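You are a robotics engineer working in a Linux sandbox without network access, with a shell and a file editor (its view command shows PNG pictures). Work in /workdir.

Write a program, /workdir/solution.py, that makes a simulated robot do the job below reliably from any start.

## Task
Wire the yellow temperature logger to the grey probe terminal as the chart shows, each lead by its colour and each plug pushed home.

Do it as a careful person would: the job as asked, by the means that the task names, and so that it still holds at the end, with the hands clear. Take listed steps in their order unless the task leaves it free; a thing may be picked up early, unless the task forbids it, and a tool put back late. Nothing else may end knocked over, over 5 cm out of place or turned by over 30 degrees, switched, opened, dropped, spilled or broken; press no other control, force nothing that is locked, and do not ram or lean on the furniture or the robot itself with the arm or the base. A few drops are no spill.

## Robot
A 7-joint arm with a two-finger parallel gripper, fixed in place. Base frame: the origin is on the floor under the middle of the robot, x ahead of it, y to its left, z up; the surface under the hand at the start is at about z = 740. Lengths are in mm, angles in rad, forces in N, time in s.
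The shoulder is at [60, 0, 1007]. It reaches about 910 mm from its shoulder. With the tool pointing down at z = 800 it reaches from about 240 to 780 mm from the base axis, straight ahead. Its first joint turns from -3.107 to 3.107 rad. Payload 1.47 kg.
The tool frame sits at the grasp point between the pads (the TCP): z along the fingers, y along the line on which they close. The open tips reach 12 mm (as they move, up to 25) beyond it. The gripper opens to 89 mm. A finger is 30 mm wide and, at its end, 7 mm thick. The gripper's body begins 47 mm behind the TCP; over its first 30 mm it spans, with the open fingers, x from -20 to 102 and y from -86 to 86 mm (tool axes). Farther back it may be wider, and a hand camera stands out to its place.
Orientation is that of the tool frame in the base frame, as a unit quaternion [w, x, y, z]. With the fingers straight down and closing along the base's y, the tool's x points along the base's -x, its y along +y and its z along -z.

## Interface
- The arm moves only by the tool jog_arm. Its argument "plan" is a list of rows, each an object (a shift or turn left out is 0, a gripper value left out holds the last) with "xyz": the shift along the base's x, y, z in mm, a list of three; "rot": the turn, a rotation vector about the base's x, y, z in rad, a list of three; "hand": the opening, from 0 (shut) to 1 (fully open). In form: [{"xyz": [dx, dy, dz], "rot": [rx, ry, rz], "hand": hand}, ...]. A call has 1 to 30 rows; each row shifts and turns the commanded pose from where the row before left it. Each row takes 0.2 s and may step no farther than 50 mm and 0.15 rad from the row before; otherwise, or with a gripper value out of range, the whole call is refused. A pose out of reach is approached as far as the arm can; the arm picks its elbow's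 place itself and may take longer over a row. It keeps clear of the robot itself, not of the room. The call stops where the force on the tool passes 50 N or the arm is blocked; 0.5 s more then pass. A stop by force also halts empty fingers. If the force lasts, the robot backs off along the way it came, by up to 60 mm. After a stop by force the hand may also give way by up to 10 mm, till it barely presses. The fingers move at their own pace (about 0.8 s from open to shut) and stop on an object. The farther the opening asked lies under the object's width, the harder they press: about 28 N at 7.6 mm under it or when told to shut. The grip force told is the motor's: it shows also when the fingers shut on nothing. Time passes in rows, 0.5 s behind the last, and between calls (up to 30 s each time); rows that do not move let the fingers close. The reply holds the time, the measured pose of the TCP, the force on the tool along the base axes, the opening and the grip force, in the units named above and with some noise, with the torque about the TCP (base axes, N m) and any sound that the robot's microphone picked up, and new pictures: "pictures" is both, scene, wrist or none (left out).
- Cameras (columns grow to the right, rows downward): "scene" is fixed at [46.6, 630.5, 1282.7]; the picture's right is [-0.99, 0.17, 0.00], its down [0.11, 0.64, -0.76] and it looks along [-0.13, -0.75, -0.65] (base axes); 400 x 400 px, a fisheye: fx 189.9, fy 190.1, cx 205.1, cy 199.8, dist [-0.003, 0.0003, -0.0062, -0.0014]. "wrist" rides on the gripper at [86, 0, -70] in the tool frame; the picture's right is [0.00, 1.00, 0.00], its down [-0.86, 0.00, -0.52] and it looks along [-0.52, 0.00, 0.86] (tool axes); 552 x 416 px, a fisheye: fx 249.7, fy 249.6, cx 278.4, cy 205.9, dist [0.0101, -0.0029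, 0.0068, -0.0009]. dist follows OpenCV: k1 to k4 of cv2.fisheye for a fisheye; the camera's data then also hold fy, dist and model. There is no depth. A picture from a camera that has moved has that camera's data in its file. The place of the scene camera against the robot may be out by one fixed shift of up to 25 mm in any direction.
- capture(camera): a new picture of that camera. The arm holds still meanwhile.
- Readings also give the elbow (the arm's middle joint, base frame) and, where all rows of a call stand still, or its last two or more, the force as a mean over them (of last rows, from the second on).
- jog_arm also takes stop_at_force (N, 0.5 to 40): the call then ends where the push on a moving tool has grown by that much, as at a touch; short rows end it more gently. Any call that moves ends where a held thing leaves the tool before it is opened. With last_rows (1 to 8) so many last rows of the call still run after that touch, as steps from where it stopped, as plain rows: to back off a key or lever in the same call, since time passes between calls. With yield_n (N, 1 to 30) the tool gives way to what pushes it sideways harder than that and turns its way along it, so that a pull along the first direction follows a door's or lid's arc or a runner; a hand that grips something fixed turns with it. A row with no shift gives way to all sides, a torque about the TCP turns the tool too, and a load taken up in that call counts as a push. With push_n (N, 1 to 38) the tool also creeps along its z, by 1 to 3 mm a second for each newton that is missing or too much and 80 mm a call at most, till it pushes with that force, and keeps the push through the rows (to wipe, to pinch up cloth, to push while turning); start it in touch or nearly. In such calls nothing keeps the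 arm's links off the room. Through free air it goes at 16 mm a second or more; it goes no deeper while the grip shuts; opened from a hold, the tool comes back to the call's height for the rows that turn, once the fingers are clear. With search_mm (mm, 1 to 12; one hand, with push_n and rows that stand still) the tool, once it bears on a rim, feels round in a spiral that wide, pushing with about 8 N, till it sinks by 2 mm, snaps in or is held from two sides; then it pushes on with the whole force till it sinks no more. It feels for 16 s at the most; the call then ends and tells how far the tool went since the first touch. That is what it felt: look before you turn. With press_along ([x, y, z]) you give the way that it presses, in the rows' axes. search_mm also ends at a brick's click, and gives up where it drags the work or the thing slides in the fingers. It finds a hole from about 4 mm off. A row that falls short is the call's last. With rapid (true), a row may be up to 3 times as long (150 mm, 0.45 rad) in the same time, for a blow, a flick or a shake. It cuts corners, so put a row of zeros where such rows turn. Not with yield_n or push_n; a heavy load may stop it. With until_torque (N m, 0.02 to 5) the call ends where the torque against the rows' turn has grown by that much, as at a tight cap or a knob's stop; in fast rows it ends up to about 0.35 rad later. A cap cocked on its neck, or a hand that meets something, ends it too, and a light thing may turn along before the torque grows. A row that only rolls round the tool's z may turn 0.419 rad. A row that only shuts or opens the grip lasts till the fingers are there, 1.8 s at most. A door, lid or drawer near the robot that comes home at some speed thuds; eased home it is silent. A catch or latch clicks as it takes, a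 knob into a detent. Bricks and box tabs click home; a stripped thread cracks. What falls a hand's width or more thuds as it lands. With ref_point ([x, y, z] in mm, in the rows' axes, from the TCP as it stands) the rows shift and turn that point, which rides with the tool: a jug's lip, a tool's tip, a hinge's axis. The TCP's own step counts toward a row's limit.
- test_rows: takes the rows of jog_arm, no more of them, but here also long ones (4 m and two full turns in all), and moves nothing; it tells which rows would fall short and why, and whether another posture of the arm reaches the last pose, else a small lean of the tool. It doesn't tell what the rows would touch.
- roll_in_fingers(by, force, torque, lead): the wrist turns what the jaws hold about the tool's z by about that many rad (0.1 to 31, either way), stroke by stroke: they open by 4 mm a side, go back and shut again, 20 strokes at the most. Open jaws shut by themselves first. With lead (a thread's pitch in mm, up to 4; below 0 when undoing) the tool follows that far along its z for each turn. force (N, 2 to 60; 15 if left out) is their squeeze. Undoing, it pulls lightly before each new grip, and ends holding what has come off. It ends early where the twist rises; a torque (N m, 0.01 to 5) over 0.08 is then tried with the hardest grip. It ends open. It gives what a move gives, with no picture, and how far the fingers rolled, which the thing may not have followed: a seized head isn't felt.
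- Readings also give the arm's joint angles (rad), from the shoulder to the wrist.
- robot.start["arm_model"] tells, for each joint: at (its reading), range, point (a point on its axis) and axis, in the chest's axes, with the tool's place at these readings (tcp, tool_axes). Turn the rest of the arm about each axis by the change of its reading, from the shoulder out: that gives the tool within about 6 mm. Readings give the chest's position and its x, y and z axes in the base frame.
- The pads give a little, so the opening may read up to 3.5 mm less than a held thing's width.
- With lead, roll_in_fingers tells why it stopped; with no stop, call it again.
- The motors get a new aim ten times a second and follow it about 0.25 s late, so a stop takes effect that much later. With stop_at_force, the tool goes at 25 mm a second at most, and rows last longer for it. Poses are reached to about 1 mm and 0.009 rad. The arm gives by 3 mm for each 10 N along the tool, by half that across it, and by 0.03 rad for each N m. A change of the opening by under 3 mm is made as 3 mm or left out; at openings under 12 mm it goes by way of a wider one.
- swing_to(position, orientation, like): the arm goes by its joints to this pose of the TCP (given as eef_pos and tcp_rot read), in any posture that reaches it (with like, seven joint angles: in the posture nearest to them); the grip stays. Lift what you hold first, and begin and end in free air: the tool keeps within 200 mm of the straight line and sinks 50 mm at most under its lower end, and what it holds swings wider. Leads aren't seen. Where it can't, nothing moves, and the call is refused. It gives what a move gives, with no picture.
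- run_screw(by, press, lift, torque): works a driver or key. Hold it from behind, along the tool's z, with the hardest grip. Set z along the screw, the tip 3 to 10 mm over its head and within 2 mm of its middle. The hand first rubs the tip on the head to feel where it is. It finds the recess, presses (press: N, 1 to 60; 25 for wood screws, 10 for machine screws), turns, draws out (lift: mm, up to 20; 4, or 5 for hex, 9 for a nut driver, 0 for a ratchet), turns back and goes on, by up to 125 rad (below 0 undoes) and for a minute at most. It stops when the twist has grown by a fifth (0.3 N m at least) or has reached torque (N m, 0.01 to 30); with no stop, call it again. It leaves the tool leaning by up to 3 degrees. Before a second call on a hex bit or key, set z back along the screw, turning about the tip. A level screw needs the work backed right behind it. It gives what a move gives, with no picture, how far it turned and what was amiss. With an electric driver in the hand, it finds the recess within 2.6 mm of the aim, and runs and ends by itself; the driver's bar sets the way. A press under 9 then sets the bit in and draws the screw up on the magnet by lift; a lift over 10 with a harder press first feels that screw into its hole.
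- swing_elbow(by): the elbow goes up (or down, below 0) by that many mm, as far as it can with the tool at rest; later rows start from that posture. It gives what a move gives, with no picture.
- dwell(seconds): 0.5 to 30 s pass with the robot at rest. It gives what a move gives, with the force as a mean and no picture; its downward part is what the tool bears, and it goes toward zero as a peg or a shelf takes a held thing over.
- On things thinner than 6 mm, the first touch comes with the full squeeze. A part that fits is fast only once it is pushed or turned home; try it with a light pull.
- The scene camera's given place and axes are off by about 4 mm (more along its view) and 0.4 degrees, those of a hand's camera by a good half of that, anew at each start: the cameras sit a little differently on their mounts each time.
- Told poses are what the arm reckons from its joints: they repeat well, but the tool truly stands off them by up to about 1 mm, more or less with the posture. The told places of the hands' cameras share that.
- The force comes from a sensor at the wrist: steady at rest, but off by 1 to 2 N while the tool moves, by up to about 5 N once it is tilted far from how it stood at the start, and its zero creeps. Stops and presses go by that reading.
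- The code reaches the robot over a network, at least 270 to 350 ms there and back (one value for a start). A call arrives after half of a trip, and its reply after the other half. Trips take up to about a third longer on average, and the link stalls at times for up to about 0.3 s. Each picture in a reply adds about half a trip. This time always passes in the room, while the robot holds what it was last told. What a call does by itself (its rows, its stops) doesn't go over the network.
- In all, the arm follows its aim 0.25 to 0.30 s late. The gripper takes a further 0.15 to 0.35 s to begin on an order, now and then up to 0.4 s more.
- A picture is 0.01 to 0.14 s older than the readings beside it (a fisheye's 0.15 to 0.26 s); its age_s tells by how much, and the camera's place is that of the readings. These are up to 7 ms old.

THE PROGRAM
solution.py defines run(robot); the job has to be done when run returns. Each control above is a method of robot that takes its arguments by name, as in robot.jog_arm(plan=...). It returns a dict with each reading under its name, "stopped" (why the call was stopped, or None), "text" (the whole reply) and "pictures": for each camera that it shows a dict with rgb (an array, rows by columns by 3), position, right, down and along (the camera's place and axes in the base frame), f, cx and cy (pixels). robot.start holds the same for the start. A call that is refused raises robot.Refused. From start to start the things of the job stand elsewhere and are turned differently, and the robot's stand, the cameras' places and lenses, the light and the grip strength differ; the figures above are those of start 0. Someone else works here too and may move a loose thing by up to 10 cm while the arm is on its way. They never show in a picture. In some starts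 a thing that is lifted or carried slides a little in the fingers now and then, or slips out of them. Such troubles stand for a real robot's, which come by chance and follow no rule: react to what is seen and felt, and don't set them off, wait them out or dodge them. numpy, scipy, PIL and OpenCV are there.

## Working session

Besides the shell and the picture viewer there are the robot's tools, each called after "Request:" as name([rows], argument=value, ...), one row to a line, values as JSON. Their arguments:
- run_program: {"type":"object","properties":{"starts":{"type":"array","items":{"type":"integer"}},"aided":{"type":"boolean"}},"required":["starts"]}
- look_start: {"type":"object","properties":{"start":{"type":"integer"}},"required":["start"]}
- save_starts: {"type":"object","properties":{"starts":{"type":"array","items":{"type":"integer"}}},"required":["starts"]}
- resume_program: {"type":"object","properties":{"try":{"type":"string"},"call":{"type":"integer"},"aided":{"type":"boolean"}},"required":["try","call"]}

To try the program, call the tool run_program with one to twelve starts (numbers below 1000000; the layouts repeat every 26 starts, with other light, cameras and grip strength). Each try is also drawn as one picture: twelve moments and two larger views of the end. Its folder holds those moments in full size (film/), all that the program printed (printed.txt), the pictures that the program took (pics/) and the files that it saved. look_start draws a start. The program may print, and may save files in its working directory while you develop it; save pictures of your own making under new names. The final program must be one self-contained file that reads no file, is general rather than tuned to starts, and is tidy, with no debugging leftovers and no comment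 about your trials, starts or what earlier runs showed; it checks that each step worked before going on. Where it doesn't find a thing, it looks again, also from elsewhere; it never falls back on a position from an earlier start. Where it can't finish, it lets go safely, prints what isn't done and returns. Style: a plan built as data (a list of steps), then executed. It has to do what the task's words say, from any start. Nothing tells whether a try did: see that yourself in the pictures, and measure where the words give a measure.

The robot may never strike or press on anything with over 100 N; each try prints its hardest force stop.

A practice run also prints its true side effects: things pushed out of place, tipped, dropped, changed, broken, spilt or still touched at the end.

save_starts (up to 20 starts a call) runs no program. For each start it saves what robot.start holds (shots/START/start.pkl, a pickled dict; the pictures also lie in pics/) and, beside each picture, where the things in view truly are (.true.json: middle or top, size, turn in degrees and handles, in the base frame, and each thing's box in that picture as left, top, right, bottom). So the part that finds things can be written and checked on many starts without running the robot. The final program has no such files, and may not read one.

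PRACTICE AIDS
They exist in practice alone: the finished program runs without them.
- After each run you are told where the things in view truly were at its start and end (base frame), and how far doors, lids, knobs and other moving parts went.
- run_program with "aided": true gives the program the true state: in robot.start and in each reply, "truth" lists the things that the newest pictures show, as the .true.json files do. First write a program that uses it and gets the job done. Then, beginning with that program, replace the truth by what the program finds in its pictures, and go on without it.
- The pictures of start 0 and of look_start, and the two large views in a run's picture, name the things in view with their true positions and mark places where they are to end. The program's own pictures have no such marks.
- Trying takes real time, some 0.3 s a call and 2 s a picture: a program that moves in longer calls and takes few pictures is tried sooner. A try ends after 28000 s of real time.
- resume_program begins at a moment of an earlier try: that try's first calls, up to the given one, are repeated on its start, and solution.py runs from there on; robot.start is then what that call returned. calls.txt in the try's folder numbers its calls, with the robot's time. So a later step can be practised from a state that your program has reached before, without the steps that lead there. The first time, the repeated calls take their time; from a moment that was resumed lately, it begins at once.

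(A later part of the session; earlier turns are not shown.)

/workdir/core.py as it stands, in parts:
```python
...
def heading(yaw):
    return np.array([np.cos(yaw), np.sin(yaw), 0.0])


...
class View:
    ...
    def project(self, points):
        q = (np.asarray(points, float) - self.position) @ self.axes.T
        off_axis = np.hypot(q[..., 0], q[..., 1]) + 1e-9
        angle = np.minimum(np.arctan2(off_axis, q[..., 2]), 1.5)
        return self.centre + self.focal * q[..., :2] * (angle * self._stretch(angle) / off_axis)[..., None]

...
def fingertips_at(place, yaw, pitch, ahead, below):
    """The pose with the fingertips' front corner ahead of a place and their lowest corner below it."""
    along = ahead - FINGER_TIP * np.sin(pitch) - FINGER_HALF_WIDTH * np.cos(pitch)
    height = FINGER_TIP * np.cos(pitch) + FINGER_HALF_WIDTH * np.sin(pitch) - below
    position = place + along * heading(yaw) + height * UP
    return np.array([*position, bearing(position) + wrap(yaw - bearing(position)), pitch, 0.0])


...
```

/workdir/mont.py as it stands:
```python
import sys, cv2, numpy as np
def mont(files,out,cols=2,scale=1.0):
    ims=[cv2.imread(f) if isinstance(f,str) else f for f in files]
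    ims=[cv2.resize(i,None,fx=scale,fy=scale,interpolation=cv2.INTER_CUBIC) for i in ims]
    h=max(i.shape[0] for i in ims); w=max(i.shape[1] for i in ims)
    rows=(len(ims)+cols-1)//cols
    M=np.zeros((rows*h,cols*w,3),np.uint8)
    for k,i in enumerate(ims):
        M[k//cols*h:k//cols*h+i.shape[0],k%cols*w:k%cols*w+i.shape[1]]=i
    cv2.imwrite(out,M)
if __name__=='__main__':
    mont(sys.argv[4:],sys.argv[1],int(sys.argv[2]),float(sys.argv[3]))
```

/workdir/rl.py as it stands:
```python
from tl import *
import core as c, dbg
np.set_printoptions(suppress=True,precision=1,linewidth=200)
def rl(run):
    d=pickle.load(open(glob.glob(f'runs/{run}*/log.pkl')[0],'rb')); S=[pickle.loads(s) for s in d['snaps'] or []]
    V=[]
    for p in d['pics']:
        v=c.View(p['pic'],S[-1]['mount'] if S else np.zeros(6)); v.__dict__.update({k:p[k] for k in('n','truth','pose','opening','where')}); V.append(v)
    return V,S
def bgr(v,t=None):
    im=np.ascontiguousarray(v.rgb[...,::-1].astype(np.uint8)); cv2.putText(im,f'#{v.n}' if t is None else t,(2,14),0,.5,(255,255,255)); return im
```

Request:
run_program(starts=[142,143,144,145,146,147,148,149,150,151,152,153], aided=true)

```text
start 142: the program ran to its end; ended at 1452 s after 629 calls; force stops 0; side effects: none; picture: runs/022_start142/film.png
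truly, at the start (base frame, mm): blue lead middle [214.0, 397.0, 745.0]; blue plug middle [338.0, 476.0, 748.0], turned -44.0 degrees; blue plug middle [289.0, 483.0, 748.0], turned -30.0 degrees; white lead middle [260.0, 209.0, 746.0]; white plug middle [324.0, 323.0, 748.0], turned -44.0 degrees; white plug middle [383.0, 290.0, 748.0], turned -57.0 degrees; green lead middle [-22.0, 557.0, 744.0]; green plug middle [45.0, 672.0, 748.0], turned -31.0 degrees; green plug middle [82.0, 638.0, 748.0], turned -81.0 degrees; red lead middle [351.0, 200.0, 744.0]; red plug middle [468.0, 306.0, 748.0], turned -61.0 degrees; red plug middle [478.0, 203.0, 748.0], turned -57.0 degrees; orange lead middle [92.0, 497.0, 744.0]; orange plug middle [223.0, 567.0, 748.0], turned -29.0 degrees; orange plug middle [190.0, 539.0, 748.0], turned -58.0 degrees; black lead middle [280.0, 391.0, 744.0]
truly, at the end (base frame, mm): blue lead middle [25.0, 381.0, 743.0]; blue plug middle [153.0, 384.0, 748.0], turned -95.0 degrees; blue plug middle [160.0, 402.0, 749.0], turned -73.0 degrees; white lead middle [243.0, 459.0, 770.0]; green lead middle [313.0, 436.0, 768.0]; red lead middle [340.0, 402.0, 769.0]; orange lead middle [43.0, 456.0, 744.0]; orange plug middle [165.0, 537.0, 748.0], turned -38.0 degrees; orange plug middle [139.0, 524.0, 748.0], turned -43.0 degrees; black lead middle [308.0, 415.0, 764.0]; black plug middle [333.0, 537.0, 782.0], turned -42.0 degrees; large fountain tier middle [-142.0, 658.0, 758.0], turned -42.0 degrees; medium fountain tier middle [-39.0, 774.0, 756.0], turned -42.0 degrees; medium column tube middle [-242.0, 734.0, 782.0], turned -42.0 degrees
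plug in end 3 of 12: the arm did not get to [154. 622. 836.]: stopped in row 13: the force on the tool changed by as much as was asked; the commanded pose now lies on the row's line, as far along as the tool got
plug in end 3 of 12: the fingers closed to 3.5 mm, not on a cord
plug in end 5 of 12: the fingers closed to 3.5 mm, not on a cord
plug in end 7 of 12: the fingers closed to 3.2 mm, not on a cord
plug in end 7 of 12: the fingers closed to 3.2 mm, not on a cord
plug in end 7 of 12: the fingers closed to 3.5 mm, not on a cord
plug in end 9 of 12: the fingers closed to 3.2 mm, not on a cord
plug in end 9 of 12: the fingers closed to 3.2 mm, not on a cord
plug in end 9 of 12: the fingers closed to 3.5 mm, not on a cord
ABORTED
HOME 8 of 8 sim 1452 real 1815 calls 629 maps 24

start 143: the program ran to its end; ended at 948 s after 341 calls; force stops 0; side effects: none; picture: runs/022_start143/film.png
truly, at the start (base frame, mm): blue lead middle [207.0, 441.0, 751.0]; blue plug middle [283.0, 535.0, 756.0], turned -71.0 degrees; blue plug middle [345.0, 509.0, 756.0], turned -44.0 degrees; white lead middle [334.0, 242.0, 751.0]; white plug middle [420.0, 354.0, 756.0], turned -50.0 degrees; white plug middle [432.0, 332.0, 756.0], turned -39.0 degrees; green lead middle [74.0, 408.0, 752.0]; green plug middle [119.0, 542.0, 755.0], turned -31.0 degrees; green plug middle [161.0, 513.0, 756.0], turned -34.0 degrees; red lead middle [442.0, 127.0, 751.0]; red plug middle [442.0, 260.0, 756.0], turned -33.0 degrees; red plug middle [573.0, 226.0, 756.0], turned -37.0 degrees; orange lead middle [91.0, 491.0, 751.0]; orange plug middle [159.0, 614.0, 756.0], turned -40.0 degrees; orange plug middle [199.0, 580.0, 756.0], turned -40.0 degrees; black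 lead middle [165.0, 315.0, 751.0]
truly, at the end (base frame, mm): blue lead middle [309.0, 405.0, 752.0]; blue plug middle [214.0, 550.0, 755.0], turned 56.0 degrees; blue plug middle [415.0, 470.0, 755.0], turned -7.0 degrees; white lead middle [333.0, 243.0, 751.0]; white plug middle [417.0, 357.0, 756.0], turned -46.0 degrees; white plug middle [432.0, 331.0, 756.0], turned -40.0 degrees; green lead middle [73.0, 407.0, 752.0]; green plug middle [114.0, 542.0, 756.0], turned -25.0 degrees; green plug middle [159.0, 515.0, 756.0], turned -34.0 degrees; red lead middle [442.0, 127.0, 751.0]; red plug middle [442.0, 260.0, 756.0], turned -33.0 degrees; red plug middle [573.0, 226.0, 756.0], turned -37.0 degrees; orange lead middle [91.0, 491.0, 751.0]; orange plug middle [159.0, 614.0, 756.0], turned -40.0 degrees; orange plug middle [199.0, 581.0, 756.0], turned -39.0 degrees; black lead middle [317.0, 398.0, 768.0]
truly, parts that move: burger press lever turns from 0 (shut) to 80 (open) degrees: 80 at the start, 80 to 80 on the way, 80 at the end
plug in end 1 of 12: the pin did not find the socket
plug in end 1 of 12: the pin did not find the socket
plug in end 1 of 12: the blue plug in socket 2 of the terminal is not there
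plug in end 1 of 12: the blue plug in socket 2 of the terminal is not there
plug in end 1 of 12: the pin did not find the socket
plug in end 3 of 12: the fingers came down on a cord
plug in end 3 of 12: the fingers closed to 3.5 mm, not on a cord
plug in end 3 of 12: the fingers closed to 3.5 mm, not on a cord
plug in end 3 of 12: the fingers came down on a cord
ABORTED
HOME 2 of 2 sim 948 real 1505 calls 341 maps 11

start 144: the program ran to its end; ended at 1145 s after 492 calls; force stops 0; side effects: none; picture: runs/022_start144/film.png
truly, at the start (base frame, mm): blue lead middle [426.0, 290.0, 744.0]; blue plug middle [559.0, 337.0, 749.0], turned -83.0 degrees; blue plug middle [564.0, 286.0, 749.0], turned -84.0 degrees; white lead middle [411.0, -34.0, 744.0]; white plug middle [412.0, 116.0, 749.0], turned -28.0 degrees; white plug middle [538.0, 53.0, 749.0], turned -36.0 degrees; green lead middle [339.0, 422.0, 746.0]; green plug middle [420.0, 528.0, 749.0], turned -59.0 degrees; green plug middle [472.0, 486.0, 749.0], turned -51.0 degrees; red lead middle [498.0, -126.0, 744.0]; red plug middle [632.0, -56.0, 749.0], turned -64.0 degrees; red plug middle [627.0, -121.0, 749.0], turned -74.0 degrees; orange lead middle [350.0, 395.0, 745.0]; orange plug middle [484.0, 427.0, 749.0], turned -90.0 degrees; orange plug middle [489.0, 371.0, 749.0], turned -85.0 degrees; black lead middle [378.0, 196.0, 744.0]
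truly, at the end (base frame, mm): blue lead middle [481.0, 301.0, 764.0]; blue plug middle [556.0, 487.0, 785.0], turned -82.0 degrees; blue plug middle [595.0, 150.0, 785.0], turned -84.0 degrees; white lead middle [483.0, 304.0, 764.0]; white plug middle [590.0, 190.0, 785.0], turned -84.0 degrees; white plug middle [560.0, 448.0, 785.0], turned -83.0 degrees; green lead middle [489.0, 243.0, 770.0]; green plug middle [604.0, 70.0, 785.0], turned -83.0 degrees; green plug middle [565.0, 408.0, 785.0], turned -83.0 degrees; red lead middle [500.0, -128.0, 744.0]; red plug middle [632.0, -56.0, 749.0], turned -65.0 degrees; red plug middle [629.0, -120.0, 749.0], turned -71.0 degrees; orange lead middle [317.0, 368.0, 748.0]; orange plug middle [411.0, 316.0, 749.0], turned -88.0 degrees; black lead middle [463.0, 183.0, 758.0]; black plug middle [599.0, 110.0, 785.0], turned -84.0 degrees
plug in end 1 of 12: the fingers closed to 3.6 mm, not on a cord
plug in end 2 of 12: the fingers closed to 4.0 mm, not on a cord
plug in end 2 of 12: the fingers closed to 3.6 mm, not on a cord
plug in end 2 of 12: the fingers closed to 3.6 mm, not on a cord
plug in end 2 of 12: the fingers closed to 3.6 mm, not on a cord
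plug in end 2 of 12: the fingers closed to 3.6 mm, not on a cord
plug in end 5 of 12: the fingers closed to 3.6 mm, not on a cord
plug in end 9 of 12: the fingers closed to 3.6 mm, not on a cord
plug in end 9 of 12: the fingers closed to 2.9 mm, not on a cord
ABORTED
HOME 8 of 8 sim 1145 real 1390 calls 492 maps 19

start 145: the program ran to its end; ended at 1491 s after 628 calls; force stops 0; side effects: none; picture: runs/022_start145/film.png
truly, at the start (base frame, mm): blue lead middle [266.0, 454.0, 736.0]; blue plug middle [396.0, 507.0, 739.0], turned -81.0 degrees; blue plug middle [406.0, 456.0, 739.0], turned -79.0 degrees; white lead middle [359.0, 149.0, 733.0]; white plug middle [364.0, 284.0, 739.0], turned -48.0 degrees; white plug middle [485.0, 244.0, 739.0], turned -34.0 degrees; green lead middle [221.0, 619.0, 735.0]; green plug middle [260.0, 766.0, 739.0], turned -16.0 degrees; green plug middle [286.0, 723.0, 739.0], turned -22.0 degrees; red lead middle [529.0, 115.0, 735.0]; red plug middle [629.0, 209.0, 739.0], turned -44.0 degrees; red plug middle [648.0, 182.0, 739.0], turned -57.0 degrees; orange lead middle [235.0, 444.0, 736.0]; orange plug middle [277.0, 578.0, 739.0], turned -32.0 degrees; orange plug middle [319.0, 554.0, 740.0], turned -25.0 degrees; black lead middle [331.0, 255.0, 735.0]
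truly, at the end (base frame, mm): blue lead middle [416.0, 344.0, 750.0]; blue plug middle [524.0, 405.0, 776.0], turned -44.0 degrees; blue plug middle [449.0, 481.0, 739.0], turned -41.0 degrees; white lead middle [338.0, 454.0, 757.0]; white plug middle [495.0, 433.0, 776.0], turned -44.0 degrees; white plug middle [308.0, 613.0, 776.0], turned -44.0 degrees; green lead middle [393.0, 402.0, 762.0]; green plug middle [581.0, 350.0, 776.0], turned -44.0 degrees; green plug middle [336.0, 586.0, 776.0], turned -44.0 degrees; red lead middle [424.0, 372.0, 760.0]; red plug middle [610.0, 322.0, 776.0], turned -44.0 degrees; red plug middle [365.0, 558.0, 776.0], turned -44.0 degrees; orange lead middle [449.0, 351.0, 761.0]; orange plug middle [638.0, 295.0, 776.0], turned -45.0 degrees; orange plug middle [394.0, 530.0, 776.0], turned -43.0 degrees; black lead middle [420.0, 341.0, 745.0]
truly, parts that move: burger press lever turns from 0 (shut) to 80 (open) degrees: 80 at the start, 80 to 80 on the way, 80 at the end
plug in end 5 of 12: the fingers closed to 3.5 mm, not on a cord
plug in end 5 of 12: the fingers closed to 2.8 mm, not on a cord
plug in end 5 of 12: the fingers closed to 3.1 mm, not on a cord
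plug in end 7 of 12: the fingers closed to 3.1 mm, not on a cord
plug in end 12 of 12: the fingers came down on a cord
plug in end 12 of 12: the fingers came down on a cord
plug in end 12 of 12: the fingers came down on a cord
plug in end 12 of 12: the fingers came down on a cord
plug in end 12 of 12: the fingers came down on a cord
ABORTED
HOME 11 of 11 sim 1491 real 2034 calls 628 maps 24

start 146: the program ran to its end; ended at 1258 s after 555 calls; force stops 0; side effects: none; picture: runs/022_start146/film.png
truly, at the start (base frame, mm): blue lead middle [378.0, 274.0, 741.0]; blue plug middle [479.0, 225.0, 744.0], turned -85.0 degrees; blue plug middle [513.0, 247.0, 744.0], turned -76.0 degrees; white lead middle [397.0, 57.0, 740.0]; white plug middle [513.0, 34.0, 744.0], turned -121.0 degrees; white plug middle [537.0, 8.0, 744.0], turned -97.0 degrees; green lead middle [337.0, 512.0, 740.0]; green plug middle [473.0, 554.0, 744.0], turned -73.0 degrees; green plug middle [455.0, 420.0, 744.0], turned -111.0 degrees; red lead middle [328.0, -14.0, 740.0]; red plug middle [479.0, -59.0, 744.0], turned -126.0 degrees; red plug middle [399.0, -117.0, 744.0], turned -134.0 degrees; orange lead middle [409.0, 394.0, 740.0]; orange plug middle [536.0, 388.0, 744.0], turned -88.0 degrees; orange plug middle [550.0, 372.0, 744.0], turned -102.0 degrees; black lead middle [389.0, 130.0, 741.0]
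truly, at the end (base frame, mm): blue lead middle [513.0, 248.0, 764.0]; blue plug middle [570.0, 421.0, 779.0], turned -85.0 degrees; white lead middle [490.0, 245.0, 760.0]; white plug middle [574.0, 384.0, 779.0], turned -86.0 degrees; green lead middle [498.0, 171.0, 769.0]; green plug middle [577.0, 346.0, 779.0], turned -85.0 degrees; red lead middle [511.0, 131.0, 771.0]; red plug middle [580.0, 308.0, 779.0], turned -85.0 degrees; orange lead middle [410.0, 399.0, 740.0]; orange plug middle [540.0, 391.0, 744.0], turned -94.0 degrees; orange plug middle [548.0, 372.0, 744.0], turned -101.0 degrees; black lead middle [484.0, 139.0, 755.0]; black plug middle [586.0, 233.0, 779.0], turned -86.0 degrees; medium fountain tier middle [481.0, 661.0, 753.0], turned -86.0 degrees; large fountain tier middle [327.0, 649.0, 754.0], turned -86.0 degrees; fountain auger middle [599.0, 695.0, 836.0], turned -86.0 degrees
plug in end 11 of 12: the fingers closed to 3.2 mm, not on a cord
plug in end 11 of 12: the fingers closed to 3.2 mm, not on a cord
plug in end 11 of 12: the fingers closed to 3.5 mm, not on a cord
plug in end 11 of 12: the fingers closed to 3.2 mm, not on a cord
plug in end 11 of 12: the fingers closed to 3.2 mm, not on a cord
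plug in end 11 of 12: the fingers closed to 3.5 mm, not on a cord
plug in end 11 of 12: the fingers closed to 3.5 mm, not on a cord
plug in end 11 of 12: the fingers closed to 3.5 mm, not on a cord
Not done: could not plug in end 11 of 12.
Not home: the orange plug in socket 5 of the logger.
Not home: the orange plug in socket 6 of the terminal.
HOME 10 of 10 sim 1258 real 1493 calls 555 maps 19

start 147: the program ran to its end; ended at 1101 s after 454 calls; force stops 0; side effects: none; picture: runs/022_start147/film.png
truly, at the start (base frame, mm): blue lead middle [335.0, 96.0, 741.0]; blue plug middle [434.0, 207.0, 743.0], turned -49.0 degrees; blue plug middle [441.0, 167.0, 744.0], turned -42.0 degrees; white lead middle [338.0, -20.0, 742.0]; white plug middle [438.0, -51.0, 743.0], turned -139.0 degrees; white plug middle [483.0, -65.0, 745.0], turned -116.0 degrees; green lead middle [452.0, 520.0, 740.0]; green plug middle [582.0, 512.0, 743.0], turned -116.0 degrees; green plug middle [577.0, 438.0, 743.0], turned -117.0 degrees; red lead middle [353.0, -133.0, 741.0]; red plug middle [493.0, -165.0, 743.0], turned -127.0 degrees; red plug middle [467.0, -124.0, 743.0], turned -65.0 degrees; orange lead middle [352.0, 380.0, 739.0]; orange plug middle [475.0, 396.0, 743.0], turned -98.0 degrees; orange plug middle [499.0, 338.0, 743.0], turned -104.0 degrees; black lead middle [353.0, 100.0, 740.0]
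truly, at the end (base frame, mm): blue lead middle [478.0, 209.0, 766.0]; blue plug middle [534.0, 389.0, 780.0], turned 97.0 degrees; blue plug middle [574.0, 51.0, 780.0], turned 96.0 degrees; white lead middle [474.0, 213.0, 769.0]; white plug middle [539.0, 349.0, 780.0], turned 99.0 degrees; white plug middle [570.0, 92.0, 780.0], turned -83.0 degrees; green lead middle [468.0, 135.0, 771.0]; green plug middle [584.0, -29.0, 780.0], turned -83.0 degrees; green plug middle [544.0, 309.0, 780.0], turned -83.0 degrees; red lead middle [477.0, 86.0, 769.0]; red plug middle [588.0, -69.0, 780.0], turned -84.0 degrees; red plug middle [548.0, 269.0, 780.0], turned -83.0 degrees; orange lead middle [491.0, 50.0, 768.0]; orange plug middle [594.0, -109.0, 780.0], turned -84.0 degrees; orange plug middle [553.0, 228.0, 780.0], turned -83.0 degrees; black lead middle [440.0, 87.0, 755.0]
plug in end 9 of 12: the fingers closed to 3.5 mm, not on a cord
plug in end 9 of 12: the fingers closed to 3.3 mm, not on a cord
All six leads are wired as the chart shows.
HOME 12 of 12 sim 1100 real 1434 calls 454 maps 15

start 148: the program ran to its end; ended at 932 s after 418 calls; force stops 0; side effects: none; picture: runs/022_start148/film.png
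truly, at the start (base frame, mm): blue lead middle [341.0, 320.0, 736.0]; blue plug middle [370.0, 450.0, 741.0], turned -18.0 degrees; blue plug middle [416.0, 442.0, 741.0], turned -23.0 degrees; white lead middle [460.0, 111.0, 740.0]; white plug middle [482.0, 262.0, 742.0], turned -6.0 degrees; white plug middle [461.0, 219.0, 741.0], turned 17.0 degrees; green lead middle [129.0, 599.0, 736.0]; green plug middle [238.0, 702.0, 741.0], turned -46.0 degrees; green plug middle [248.0, 641.0, 741.0], turned -49.0 degrees; red lead middle [428.0, 129.0, 738.0]; red plug middle [554.0, 190.0, 741.0], turned -77.0 degrees; red plug middle [566.0, 139.0, 741.0], turned -77.0 degrees; orange lead middle [244.0, 452.0, 736.0]; orange plug middle [330.0, 554.0, 741.0], turned -46.0 degrees; orange plug middle [362.0, 533.0, 741.0], turned -51.0 degrees; black lead middle [348.0, 198.0, 738.0]
truly, at the end (base frame, mm): blue lead middle [357.0, 441.0, 755.0]; blue plug middle [319.0, 645.0, 777.0], turned -50.0 degrees; blue plug middle [531.0, 381.0, 777.0], turned -51.0 degrees; white lead middle [376.0, 336.0, 748.0]; white plug middle [502.0, 270.0, 743.0], turned -111.0 degrees; white plug middle [492.0, 289.0, 743.0], turned -89.0 degrees; green lead middle [409.0, 400.0, 763.0]; green plug middle [581.0, 320.0, 777.0], turned -51.0 degrees; green plug middle [368.0, 584.0, 777.0], turned -51.0 degrees; red lead middle [426.0, 356.0, 763.0]; red plug middle [605.0, 289.0, 777.0], turned -52.0 degrees; red plug middle [393.0, 553.0, 777.0], turned -51.0 degrees; orange lead middle [462.0, 348.0, 763.0]; orange plug middle [630.0, 258.0, 777.0], turned -52.0 degrees; orange plug middle [417.0, 522.0, 777.0], turned -51.0 degrees; black lead middle [424.0, 335.0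, 756.0]
plug in end 3 of 12: the fingers came down on a cord
plug in end 11 of 12: no loose plug is in reach
plug in end 11 of 12: no loose plug is in reach
plug in end 11 of 12: no loose plug is in reach
plug in end 11 of 12: no loose plug is in reach
plug in end 11 of 12: no loose plug is in reach
plug in end 11 of 12: no loose plug is in reach
plug in end 11 of 12: no loose plug is in reach
plug in end 11 of 12: no loose plug is in reach
Not done: could not plug in end 11 of 12.
Not home: the white plug in socket 2 of the logger.
Not home: the white plug in socket 1 of the terminal.
HOME 10 of 10 sim 931 real 1331 calls 418 maps 12

start 149: the program ran to its end; ended at 1363 s after 590 calls; force stops 0; side effects: none; picture: runs/022_start149/film.png
truly, at the start (base frame, mm): blue lead middle [365.0, 260.0, 749.0]; blue plug middle [524.0, 292.0, 753.0], turned -102.0 degrees; blue plug middle [456.0, 146.0, 753.0], turned -100.0 degrees; white lead middle [323.0, -18.0, 751.0]; white plug middle [399.0, -95.0, 753.0], turned -116.0 degrees; white plug middle [436.0, -114.0, 753.0], turned -136.0 degrees; green lead middle [480.0, 368.0, 749.0]; green plug middle [600.0, 445.0, 753.0], turned -79.0 degrees; green plug middle [627.0, 318.0, 753.0], turned -92.0 degrees; red lead middle [477.0, -298.0, 749.0]; red plug middle [593.0, -260.0, 753.0], turned -107.0 degrees; red plug middle [628.0, -318.0, 753.0], turned -82.0 degrees; orange lead middle [416.0, 237.0, 749.0]; orange plug middle [555.0, 226.0, 753.0], turned -105.0 degrees; orange plug middle [541.0, 176.0, 753.0], turned -105.0 degrees; black lead middle [417.0, -39.0, 752.0]
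truly, at the end (base frame, mm): blue lead middle [493.0, 122.0, 768.0]; blue plug middle [605.0, 282.0, 789.0], turned -94.0 degrees; blue plug middle [580.0, -56.0, 789.0], turned -94.0 degrees; white lead middle [540.0, 128.0, 775.0]; white plug middle [602.0, 243.0, 789.0], turned -94.0 degrees; white plug middle [583.0, -17.0, 789.0], turned -95.0 degrees; green lead middle [480.0, 369.0, 749.0]; green plug middle [600.0, 445.0, 753.0], turned -79.0 degrees; green plug middle [627.0, 318.0, 753.0], turned -98.0 degrees; red lead middle [491.0, -1.0, 778.0]; red plug middle [596.0, 166.0, 789.0], turned -94.0 degrees; orange lead middle [494.0, -32.0, 775.0]; orange plug middle [593.0, 127.0, 789.0], turned -94.0 degrees; black lead middle [466.0, -28.0, 766.0]; black plug middle [591.0, 88.0, 789.0], turned -93.0 degrees; medium fountain tier middle [551.0, 529.0, 762.0], turned -94.0 degrees
truly, parts that move: burger press lever turns from 0 (shut) to 80 (open) degrees: 80 at the start, 80 to 80 on the way, 80 at the end
plug in end 7 of 12: the fingers closed to 3.0 mm, not on a cord
plug in end 7 of 12: the fingers closed to 2.7 mm, not on a cord
plug in end 7 of 12: the fingers closed to 3.0 mm, not on a cord
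plug in end 9 of 12: the fingers closed to 3.4 mm, not on a cord
plug in end 9 of 12: the fingers closed to 3.4 mm, not on a cord
plug in end 9 of 12: the fingers closed to 3.4 mm, not on a cord
plug in end 9 of 12: the fingers closed to 3.4 mm, not on a cord
plug in end 9 of 12: the fingers closed to 3.4 mm, not on a cord
plug in end 11 of 12: the fingers closed to 2.7 mm, not on a cord
ABORTED
HOME 10 of 10 sim 1363 real 1603 calls 585 maps 22

start 150: the program ran to its end; ended at 1490 s after 671 calls; force stops 1, the hardest at 50 N; side effects: none; picture: runs/022_start150/film.png
truly, at the start (base frame, mm): blue lead middle [268.0, 359.0, 745.0]; blue plug middle [362.0, 475.0, 746.0], turned -41.0 degrees; blue plug middle [377.0, 423.0, 747.0], turned -39.0 degrees; white lead middle [356.0, 193.0, 742.0]; white plug middle [441.0, 291.0, 747.0], turned -64.0 degrees; white plug middle [472.0, 271.0, 747.0], turned -27.0 degrees; green lead middle [106.0, 606.0, 742.0]; green plug middle [177.0, 718.0, 747.0], turned -44.0 degrees; green plug middle [235.0, 669.0, 747.0], turned -38.0 degrees; red lead middle [521.0, 53.0, 742.0]; red plug middle [531.0, 175.0, 746.0], turned -47.0 degrees; orange lead middle [257.0, 439.0, 743.0]; orange plug middle [309.0, 572.0, 747.0], turned -29.0 degrees; orange plug middle [342.0, 544.0, 747.0], turned -29.0 degrees; black lead middle [315.0, 389.0, 743.0]; black plug middle [431.0, 469.0, 746.0], turned -64.0 degrees
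truly, at the end (base frame, mm): blue lead middle [346.0, 508.0, 772.0]; blue plug middle [352.0, 557.0, 747.0], turned 12.0 degrees; blue plug middle [299.0, 666.0, 782.0], turned -49.0 degrees; white lead middle [340.0, 450.0, 778.0]; white plug middle [325.0, 636.0, 782.0], turned -49.0 degrees; green lead middle [403.0, 433.0, 772.0]; green plug middle [351.0, 607.0, 782.0], turned -49.0 degrees; red lead middle [432.0, 400.0, 776.0]; red plug middle [376.0, 577.0, 782.0], turned -49.0 degrees; orange lead middle [452.0, 381.0, 770.0]; orange plug middle [402.0, 547.0, 782.0], turned -49.0 degrees; black lead middle [438.0, 395.0, 770.0]; black plug middle [427.0, 518.0, 782.0], turned -49.0 degrees; medium fountain tier middle [88.0, 803.0, 755.0], turned -49.0 degrees; large fountain tier middle [-29.0, 702.0, 756.0], turned -49.0 degrees; fountain auger middle [163.0, 901.0, 850.0], turned -49.0 degrees
plug in end 11 of 12: no loose plug is in reach
plug in end 11 of 12: no loose plug is in reach
plug in end 11 of 12: no loose plug is in reach
plug in end 11 of 12: no loose plug is in reach
plug in end 11 of 12: the fingers came down on something
plug in end 11 of 12: the fingers closed to 3.3 mm, not on a cord
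plug in end 11 of 12: the fingers closed to 3.6 mm, not on a cord
plug in end 12 of 12: no loose plug is in reach
plug in end 12 of 12: no loose plug is in reach
ABORTED
HOME 11 of 11 sim 1490 real 2315 calls 671 maps 18

start 151: the program ran to its end; ended at 1277 s after 558 calls; force stops 0; side effects: none; picture: runs/022_start151/film.png
truly, at the start (base frame, mm): blue lead middle [467.0, 18.0, 734.0]; blue plug middle [603.0, 48.0, 738.0], turned -88.0 degrees; blue plug middle [605.0, -4.0, 738.0], turned -88.0 degrees; white lead middle [431.0, -169.0, 734.0]; white plug middle [594.0, -200.0, 738.0], turned -114.0 degrees; white plug middle [507.0, -242.0, 738.0], turned -93.0 degrees; green lead middle [685.0, 340.0, 735.0]; green plug middle [799.0, 257.0, 738.0], turned -159.0 degrees; green plug middle [765.0, 276.0, 738.0], turned -170.0 degrees; red lead middle [462.0, -350.0, 734.0]; red plug middle [593.0, -330.0, 738.0], turned -102.0 degrees; red plug middle [601.0, -400.0, 738.0], turned -109.0 degrees; orange lead middle [499.0, 258.0, 734.0]; orange plug middle [610.0, 183.0, 738.0], turned -122.0 degrees; orange plug middle [576.0, 135.0, 738.0], turned -144.0 degrees; black lead middle [375.0, -86.0, 734.0]
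truly, at the end (base frame, mm): blue lead middle [544.0, 29.0, 749.0]; blue plug middle [661.0, 188.0, 774.0], turned -96.0 degrees; blue plug middle [623.0, -149.0, 774.0], turned -97.0 degrees; white lead middle [487.0, -111.0, 747.0]; white plug middle [583.0, -204.0, 738.0], turned -139.0 degrees; white plug middle [627.0, -110.0, 774.0], turned -96.0 degrees; green lead middle [446.0, 304.0, 734.0]; green plug middle [594.0, 294.0, 738.0], turned -118.0 degrees; green plug middle [561.0, 291.0, 738.0], turned -106.0 degrees; red lead middle [540.0, -89.0, 761.0]; red plug middle [610.0, -266.0, 774.0], turned -97.0 degrees; red plug middle [648.0, 71.0, 774.0], turned -96.0 degrees; orange lead middle [531.0, -120.0, 758.0]; orange plug middle [605.0, -305.0, 774.0], turned -97.0 degrees; orange plug middle [643.0, 32.0, 774.0], turned -96.0 degrees; black lead middle [508.0, -66.0, 747.0]
plug in end 4 of 12: the fingers closed to 3.7 mm, not on a cord
plug in end 5 of 12: the fingers closed to 3.1 mm, not on a cord
plug in end 9 of 12: the fingers closed to 3.7 mm, not on a cord
plug in end 9 of 12: the fingers closed to 3.7 mm, not on a cord
plug in end 10 of 12: the fingers came down on a cord
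plug in end 10 of 12: the fingers came down on a cord
plug in end 10 of 12: the fingers came down on a cord
plug in end 10 of 12: the fingers came down on a cord
plug in end 10 of 12: the fingers came down on a cord
ABORTED
HOME 9 of 9 sim 1276 real 1606 calls 558 maps 23

start 152: the program ran to its end; ended at 1068 s after 453 calls; force stops 0; side effects: none; picture: runs/022_start152/film.png
truly, at the start (base frame, mm): blue lead middle [422.0, 112.0, 745.0]; blue plug middle [544.0, 190.0, 749.0], turned -73.0 degrees; blue plug middle [541.0, 153.0, 749.0], turned -39.0 degrees; white lead middle [347.0, -22.0, 747.0]; white plug middle [462.0, -49.0, 749.0], turned -92.0 degrees; white plug middle [473.0, -81.0, 749.0], turned -84.0 degrees; green lead middle [449.0, 461.0, 745.0]; green plug middle [552.0, 431.0, 749.0], turned -143.0 degrees; green plug middle [562.0, 347.0, 749.0], turned -136.0 degrees; red lead middle [334.0, -210.0, 745.0]; red plug middle [472.0, -143.0, 749.0], turned -93.0 degrees; red plug middle [457.0, -241.0, 749.0], turned -57.0 degrees; orange lead middle [409.0, 340.0, 745.0]; orange plug middle [504.0, 301.0, 749.0], turned -127.0 degrees; orange plug middle [553.0, 283.0, 749.0], turned -141.0 degrees; black lead middle [386.0, 25.0, 746.0]
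truly, at the end (base frame, mm): blue lead middle [498.0, 170.0, 759.0]; blue plug middle [613.0, 327.0, 785.0], turned -96.0 degrees; blue plug middle [576.0, -9.0, 785.0], turned -97.0 degrees; white lead middle [506.0, 138.0, 777.0]; white plug middle [580.0, 29.0, 784.0], turned -96.0 degrees; white plug middle [609.0, 289.0, 785.0], turned -96.0 degrees; green lead middle [492.0, 94.0, 773.0]; green plug middle [566.0, -86.0, 784.0], turned -97.0 degrees; green plug middle [605.0, 250.0, 784.0], turned -96.0 degrees; red lead middle [498.0, 52.0, 772.0]; red plug middle [563.0, -125.0, 784.0], turned -97.0 degrees; red plug middle [600.0, 212.0, 784.0], turned -95.0 degrees; orange lead middle [530.0, 4.0, 786.0]; orange plug middle [558.0, -163.0, 785.0], turned -97.0 degrees; orange plug middle [596.0, 173.0, 785.0], turned -95.0 degrees; black lead middle [475.0, 85.0, 758.0]
plug in end 12 of 12: the fingers came down on a cord
All six leads are wired as the chart shows.
HOME 12 of 12 sim 1068 real 1609 calls 453 maps 15

start 153: the program ran to its end; ended at 1184 s after 492 calls; force stops 0; side effects: none; picture: runs/022_start153/film.png
truly, at the start (base frame, mm): blue lead middle [493.0, 146.0, 743.0]; blue plug middle [592.0, 114.0, 748.0], turned -120.0 degrees; blue plug middle [640.0, 115.0, 747.0], turned -127.0 degrees; white lead middle [480.0, -28.0, 743.0]; white plug middle [622.0, -105.0, 747.0], turned -117.0 degrees; white plug middle [508.0, -153.0, 747.0], turned -156.0 degrees; green lead middle [610.0, 376.0, 743.0]; green plug middle [751.0, 380.0, 747.0], turned -92.0 degrees; green plug middle [743.0, 357.0, 747.0], turned -90.0 degrees; red lead middle [484.0, -277.0, 743.0]; red plug middle [634.0, -224.0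, 747.0], turned -77.0 degrees; red plug middle [594.0, -275.0, 747.0], turned -58.0 degrees; orange lead middle [538.0, 327.0, 743.0]; orange plug middle [685.0, 320.0, 747.0], turned -90.0 degrees; orange plug middle [643.0, 247.0, 747.0], turned -141.0 degrees; black lead middle [428.0, 1.0, 744.0]
truly, at the end (base frame, mm): blue lead middle [594.0, 140.0, 762.0]; blue plug middle [676.0, -40.0, 784.0], turned -94.0 degrees; blue plug middle [698.0, 300.0, 784.0], turned 86.0 degrees; white lead middle [594.0, 107.0, 776.0]; white plug middle [679.0, 0.0, 784.0], turned -94.0 degrees; white plug middle [695.0, 259.0, 784.0], turned -93.0 degrees; green lead middle [589.0, 54.0, 778.0]; green plug middle [671.0, -121.0, 785.0], turned -94.0 degrees; green plug middle [692.0, 218.0, 784.0], turned -93.0 degrees; red lead middle [594.0, 14.0, 771.0]; red plug middle [668.0, -162.0, 784.0], turned -94.0 degrees; red plug middle [690.0, 178.0, 784.0], turned -93.0 degrees; orange lead middle [584.0, -19.0, 769.0]; orange plug middle [666.0, -202.0, 784.0], turned -94.0 degrees; orange plug middle [687.0, 138.0, 785.0], turned -94.0 degrees; black lead middle [550.0, 16.0, 759.0]
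plug in end 7 of 12: the fingers closed to 3.7 mm, not on a cord
All six leads are wired as the chart shows.
HOME 12 of 12 sim 1184 real 1491 calls 492 maps 17
```

```bash
cd /workdir && grep -h -B1 "not on a cord" runs/022*/log.txt | grep -o "w=[0-9.]*/[0-9]*" | sort | uniq -c | tr '\n' ' '; echo; grep -h "stop_at_force=3 " runs/022*/log.txt | grep -o "w=[0-9]\.[0-9]/[0-9]*" | sort | uniq -c | tr '\n' ' '; echo; python3 sm.py 022_start143 022_start150; python3 sm.py 022 | grep -o "FORK\|SEARCH\|snap@[0-9a-z]*" | sort | uniq -c | tr '\n' ' '; grep -B4 -A3 "passed its" runs/022_start150/log.txt | cut -c1-170; grep -m1 -A18 "^insert" runs/022_start143/log.txt | cut -c1-170; grep -m3 "held\|truth" runs/022_start143/log.txt
```

```text
      1 w=2.7/2       1 w=2.7/4       1 w=2.8/4       1 w=2.9/3       1 w=3.0/0       1 w=3.0/2       2 w=3.1/2       1 w=3.1/4       1 w=3.2/0       1 w=3.2/2       5 w=3.2/3       1 w=3.2/5       1 w=3.3/2       1 w=3.3/4       4 w=3.4/4       1 w=3.4/5       1 w=3.5/3       8 w=3.5/4       3 w=3.5/5       2 w=3.6/3       5 w=3.6/4       1 w=3.6/5       1 w=3.7/3       3 w=3.7/4       1 w=4.0/3 
      1 w=2.3/28       1 w=3.1/5       2 w=3.4/7       6 w=3.5/5       5 w=3.5/6       3 w=3.5/7       1 w=3.6/5       5 w=3.6/6       1 w=3.7/4       3 w=3.7/5       4 w=3.7/6       1 w=3.7/7       1 w=5.0/12 
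== 022_start143
0 #37 t68 L6 blue 62,70 y-0.52 p0.38 c0 s1.32 L0 SEARCH SEARCH SEARCH !the pin did not find the socket
1 #78 t216 L6 blue 26,98 y-0.35 p0.38 c0 s1.32 L0 SEARCH SEARCH SEARCH !the pin did not find the socket
2 #117 t362 L5 blue 121,67 y-0.31 p0.38 c0 s1.31 T1 SEARCH FORK !the blue plug in socket 2 of the terminal is !the blue plug in socket 2 of the terminal is
3 #155 t466 L5 blue 234,38 y-0.37 p0.5 c0 s1.32 T1 SEARCH FORK !the blue plug in socket 2 of the terminal is !the blue plug in socket 2 of the terminal is
4 #189 t555 L5 blue 26,74 y0.37 p0.38 c13 s1.32 L0 SEARCH SEARCH SEARCH !the pin did not find the socket
5 #228 t698 L5 black 120,153 y0.41 p0.0 c0 s1.28 T2 snap@18
6 #254 t763 L5 black 80,136 y0.79 p0.0 c14 s1.30 L5 snap@18
7 #280 t822 L5 orange -26,93 y0.02 p0.38 c90 s1.30 L4 !the fingers came down on a cord
8 #297 t854 L5 white 316,159 y0.03 p0.0 c116 s1.31 tug [319 238] !the fingers closed to 3.5 mm, not on a cord
9 #316 t892 L5 white 284,150 y-0.11 p0.0 c119 s1.32 tug [275 229] !the fingers closed to 3.5 mm, not on a cord
10 #335 t930 L5 white 286,111 y-0.09 p0.0 c0 s1.32 T0 !the fingers came down on a cord
== 022_start150
0 #37 t69 L6 black 134,54 y-0.26 p0.38 c0 s1.30 L5 FORK snap@22
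1 #71 t145 L5 black 182,72 y-0.33 p0.38 c0 s1.30 T2 FORK snap@30
2 #108 t228 L6 orange 36,75 y0.62 p0.38 c0 s1.32 L4 snap@18
3 #134 t287 L5 orange -12,80 y0.51 p0.38 c0 s1.32 T5 FORK snap@30
4 #180 t400 L10 green -139,72 y0.19 p0.38 c0 s1.31 L2 FORK snap@30
5 #215 t480 L5 green -214,78 y0.31 p0.2 c0 s1.31 T3 FORK snap@30
6 #261 t595 L10 red 425,162 y0.03 p0.0 c0 s1.32 T4 snap@18
7 #287 t661 L5 red 479,85 y-0.24 p0.0 c0 s1.30 L3 snap@18
8 #318 t752 L7 blue 207,185 y0.33 p0.0 c265 s0.00 tug [143 310]
9 #354 t823 L12 blue 213,199 y0.35 p0.0 c235 s0.00 tug [165 298]
10 #378 t876 L6 white 284,153 y-0.19 p0.0 c390 s1.32 T0 FORK snap@22
11 #414 t958 L6 blue 240,205 y0.13 p0.0 c309 s0.92 tug [210 311]
12 #448 t1026 L11 blue 132,67 y1.03 p0.2 c425 s1.32 L0 FORK snap@22 !no loose plug is in reach !no loose plug is in reach !no loose plug is in reach !no loose plug is in reach
13 #561 t1240 L10 white 351,86 y-0.39 p0.2 c161 s0.00 tug [309 187] !the fingers came down on something
14 #577 t1272 L5 white 335,108 y-0.54 p0.0 c160 s1.01 tug [278 202] !the fingers closed to 3.3 mm, not on a cord
15 #596 t1313 L5 white 324,124 y-0.58 p0.0 c180 s0.98 tug [263 216] !the fingers closed to 3.6 mm, not on a cord
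16 #615 t1355 L5 white 312,141 y-0.53 p0.0 c200 s1.00 tug [255 236]
17 #638 t1408 L6 white 318,126 y-0.01 p0.0 c0 s1.32 L1 snap@1 !no loose plug is in reach !no loose plug is in reach
     49 FORK      11 SEARCH       6 snap@1       5 snap@10      57 snap@18      21 snap@22      25 snap@30       1 snap@5 insert real=122 [blue at [62.1 70.5] yaw -0.52 pitch 0.38 open 25.5 clutter 0 score 1.32 cost 0 -> logger0]
   #45 t=95 rows=9 stop_at_force=8 -> [-98.9  52.1  22.3] w=14.5/29 el=24 F=[ 0.  -0.1  0.3]   
   #46 t=97 rows=3 stop_at_force=8 -> [-99.9  47.3  22.6] w=14.5/28 el=22 F=[ 0.  -0.1  0.2]   
   #47 t=100 rows=25 stop_at_force=4 -> [-99.8  39.3  22.5] w=14.5/28 el=21 F=[-0.8 -0.4  0. ]  STOP stopped in row 11: the force on the tool chan 
   #48 t=102 rows=8 push_n=10 yield_n=1 -> [-99.8  38.9  20.4] w=14.5/28 el=20 F=[-5.1 -7.7  0.7]   
   #49 t=120 rows=8 push_n=10 search_mm=5 -> [-105.4   36.6   23.6] w=14.5/27 el=17 F=[-5.4 -6.1  0.1]   [-2.8, 5.2, 3.2]
   #50 t=121 rows=6 stop_at_force=1 -> [-105.3   36.6   23.7] w=14.5/28 el=16 F=[-0.2 -0.4  0.5]  STOP stopped in row 3: the force on the tool chang 
   #51 t=123 rows=6 stop_at_force=8 -> [-99.9  47.9  25.8] w=14.5/28 el=22 F=[-0.2 -0.1  0.3]   
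   #52 t=126 rows=25 stop_at_force=4 -> [-99.8  36.8  25.5] w=14.5/28 el=21 F=[-0.3 -0.2  0.3]  STOP stopped in row 14: the force on the tool chan 
   #53 t=129 rows=8 push_n=10 yield_n=1 -> [-100.7   36.9   23.5] w=14.5/28 el=21 F=[-5.7 -7.6  1.1]   
   #54 t=146 rows=8 push_n=10 search_mm=5 -> [-97.7  36.9  28.2] w=14.5/28 el=19 F=[-5.6 -6.   0.3]   [2.4, -1.9, 4.7]
   #55 t=147 rows=6 stop_at_force=1 -> [-97.7  36.9  28.4] w=14.5/28 el=19 F=[-0.5 -0.2  0.1]  STOP stopped in row 3: the force on the tool chang 
   #56 t=149 rows=6 stop_at_force=8 -> [-99.3  47.5  19.2] w=14.5/28 el=21 F=[-0.6  0.1  0.2]   
   #57 t=153 rows=25 stop_at_force=4 -> [-99.5  36.7  18.8] w=14.5/28 el=20 F=[-0.6 -0.6  0.3]  STOP stopped in row 14: the force on the tool chan 
   #58 t=155 rows=8 push_n=10 yield_n=1 -> [-100.7   36.5   17.9] w=14.5/28 el=19 F=[-5.3 -7.5  1.1]   
   #59 t=172 rows=8 push_n=10 search_mm=5 -> [-98.   36.4  22.5] w=14.5/28 el=18 F=[-5.6 -6.   0.5]   [1.9, -1.5, 4.6]
   #60 t=174 rows=6 stop_at_force=1 -> [-98.   36.4  22.5] w=14.5/28 el=18 F=[ 0.  -0.3  0.4]  STOP stopped in row 3: the force on the tool chang 
!! insert: the pin did not find the socket
set_down real=350 [blue at [62.1 70.5] yaw -0.52 pitch 0.38 open 25.5 clutter 0 score 1.32 cost 0 -> logger0]
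   truth blue plug along -0.6 across -0.1 z -0.5 yaw 0.0 tilt 90 table 0.3
   truth blue plug along -0.3 across -0.4 z -0.5 yaw -0.0 tilt 90 table 0.3
   truth blue plug along -0.8 across -0.0 z -0.5 yaw 0.2 tilt 90 table 0.3
```

```bash
cd /workdir && cat > t26.py <<'E'
from rl import *
from mont import mont
import sys
ims=[]
V,S=rl(sys.argv[1])
for k,v in enumerate(V):
    if v.where=='carry':
        g=[s for s in S if s['npics']<=k][-1]['grasp']; im=bgr(v)
        ex=v.pose[:3]-c.fingertips_at(np.zeros(3),v.pose[3],g.pose[4],c.GRIP_AHEAD,c.GRIP_BELOW)[:3]; h=c.heading(v.pose[3])
        t=min([t for t in v.truth or [] if 'plug' in t['name']],key=lambda t:np.linalg.norm(np.array(t['centre'])-ex),default=None)
        if t: print(v.n,t['name'],(t['centre']-ex)@np.array([h,c.heading(v.pose[3]+np.pi/2),c.UP]).T,t.get('tilt'),t.get('size'))
        m=v.project(ex).astype(int); im=cv2.resize(im[m[1]-80:m[1]+70,m[0]-55:m[0]+55],None,fx=2,fy=2,interpolation=cv2.INTER_CUBIC)
        for s in(-14,14,27.5): cv2.circle(im,((v.project(ex+s*h)-m+[55.5,80.5])*2).astype(int),2,(255,0,255),-1)
        ims.append(im)
mont(ims,'v/a.png',8)
print({k:(b.middle,b.pitch) for k,b in S[-1]['boxes'].items()},S[-1]['z'])
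for t in V[-1].truth or []:
    if 'plug' in t['name']: print(t['name'],t['centre'])
E
python3 t26.py 022_start143; grep -m1 -A10 "^pick" runs/022_start143/log.txt | cut -c1-150;  grep -A9 "^insert.*black" runs/022_start143/log.txt | cut -c1-150 | head -10; grep -h -B3 -A2 "limit\|passed" runs/022_start150/log.txt | cut -c1-170 | head -20
```

```text
44 blue plug [3.1 0.1 0.8] 90 [15.0, 15.0, 50.0]
85 blue plug [ 3.4 -0.4 -0.3] 90 [15.0, 15.0, 50.0]
124 blue plug [3.  0.3 0.7] 90 [15.0, 15.0, 50.0]
162 blue plug [ 2.9 -0.4 -0.4] 90 [15.0, 15.0, 50.0]
196 blue plug [ 3.4  0.4 -0.3] 90 [15.0, 15.0, 50.0]
235 white plug [-45.2 -12.2 -69. ] 90 [15.0, 15.0, 50.0]
261 blue plug [-41.   92.2 -70. ] 90 [15.0, 15.0, 50.0]
{'logger': (array([267.8, 623.9, 795.2]), np.float64(39.74649343905361)), 'terminal': (array([494. , 427.5, 795.5]), np.float64(39.61907609879455))} 748.3
blue plug [214.0, 550.0, 755.0]
blue plug [415.0, 470.0, 755.0]
white plug [417.0, 357.0, 756.0]
white plug [432.0, 332.0, 756.0]
green plug [114.0, 542.0, 756.0]
green plug [159.0, 515.0, 756.0]
red plug [442.0, 260.0, 756.0]
red plug [573.0, 226.0, 756.0]
orange plug [159.0, 614.0, 756.0]
orange plug [199.0, 581.0, 756.0]
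pick real=79 [blue at [62.1 70.5] yaw -0.52 pitch 0.38 open 25.5 clutter 0 score 1.32 cost 0 -> logger0]
   #38 t=71 rows=3  -> [62.  70.4 88.4] w=26.1/0 el=35 F=[0.  0.2 0.4]   
   #39 t=73 rows=4  -> [62.2 71.2 38.1] w=26.1/0 el=41 F=[-0.1  0.2  0.4]   
   #40 t=76 rows=13 stop_at_force=4 -> [61.8 70.5 -9.9] w=26.1/0 el=50 F=[ 0.2 -0.1  0.6]   
   #41 t=79 rows=11 stop_at_force=2.5 -> [ 61.7  70.3 -17.2] w=26.1/0 el=51 F=[0.2 0.3 0.5]   
   #42 t=82 rows=3  -> [ 61.7  70.3 -17.1] w=14.5/28 el=51 F=[0.1 0.3 0.6]   
carry real=88 [blue at [62.1 70.5] yaw -0.52 pitch 0.38 open 25.5 clutter 0 score 1.32 cost 0 -> logger0]
   #43 t=92 rows=16 stop_at_force=7 -> [-99.5  71.2  52. ] w=14.5/28 el=22 F=[-0.1  0.   0.1]   
   #44 picture 15
insert real=122 [blue at [62.1 70.5] yaw -0.52 pitch 0.38 open 25.5 clutter 0 score 1.32 cost 0 -> logger0]
   #45 t=95 rows=9 stop_at_force=8 -> [-98.9  52.1  22.3] w=14.5/29 el=24 F=[ 0.  -0.1  0.3]   
insert real=1249 [black at [119.8 152.8] yaw 0.41 pitch 0.0 open 25.5 clutter 0 score 1.28 cost 0 -> terminal2]
   #236 t=728 rows=9 stop_at_force=8 -> [279.2  44.1  19.6] w=14.5/28 el=-62 F=[ 0.2  0.3 -0.2]   
   #237 t=729 rows=3 stop_at_force=8 -> [280.   39.7  19.8] w=14.5/28 el=-61 F=[-0.3  0.3 -0.2]   
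   #238 t=732 rows=25 stop_at_force=4 -> [279.7  30.4  19.2] w=14.5/28 el=-60 F=[-0.1  0.  -0.3]  STOP stopped in row 12: the force on the tool chan 
   #239 t=735 rows=8 push_n=10 yield_n=1 -> [279.9  22.3  16.6] w=14.5/28 el=-61 F=[-4.1 -3.9 -1.1]   
   #240 t=737 rows=8 push_n=18 yield_n=1 -> [279.4  17.   16.2] w=14.5/28 el=-60 F=[ -9.8 -10.5   1.3] HEARD snap  
   #241 t=738 rows=6 stop_at_force=1 -> [279.4  17.   16.2] w=14.5/28 el=-60 F=[-0.7 -0.1 -0.4]  STOP stopped in row 2: the force on the tool chang 
   #242 t=740 rows=3  -> [279.4  17.   16.2] w=22.9/0 el=-60 F=[-0.1  0.2 -0.1]   
   #243 t=744 rows=13 stop_at_force=5 -> [279.6  16.4  88.4] w=22.9/0 el=-54 F=[-0.1  0.2 -0.1]   
wire_one_end real=1280 0
```

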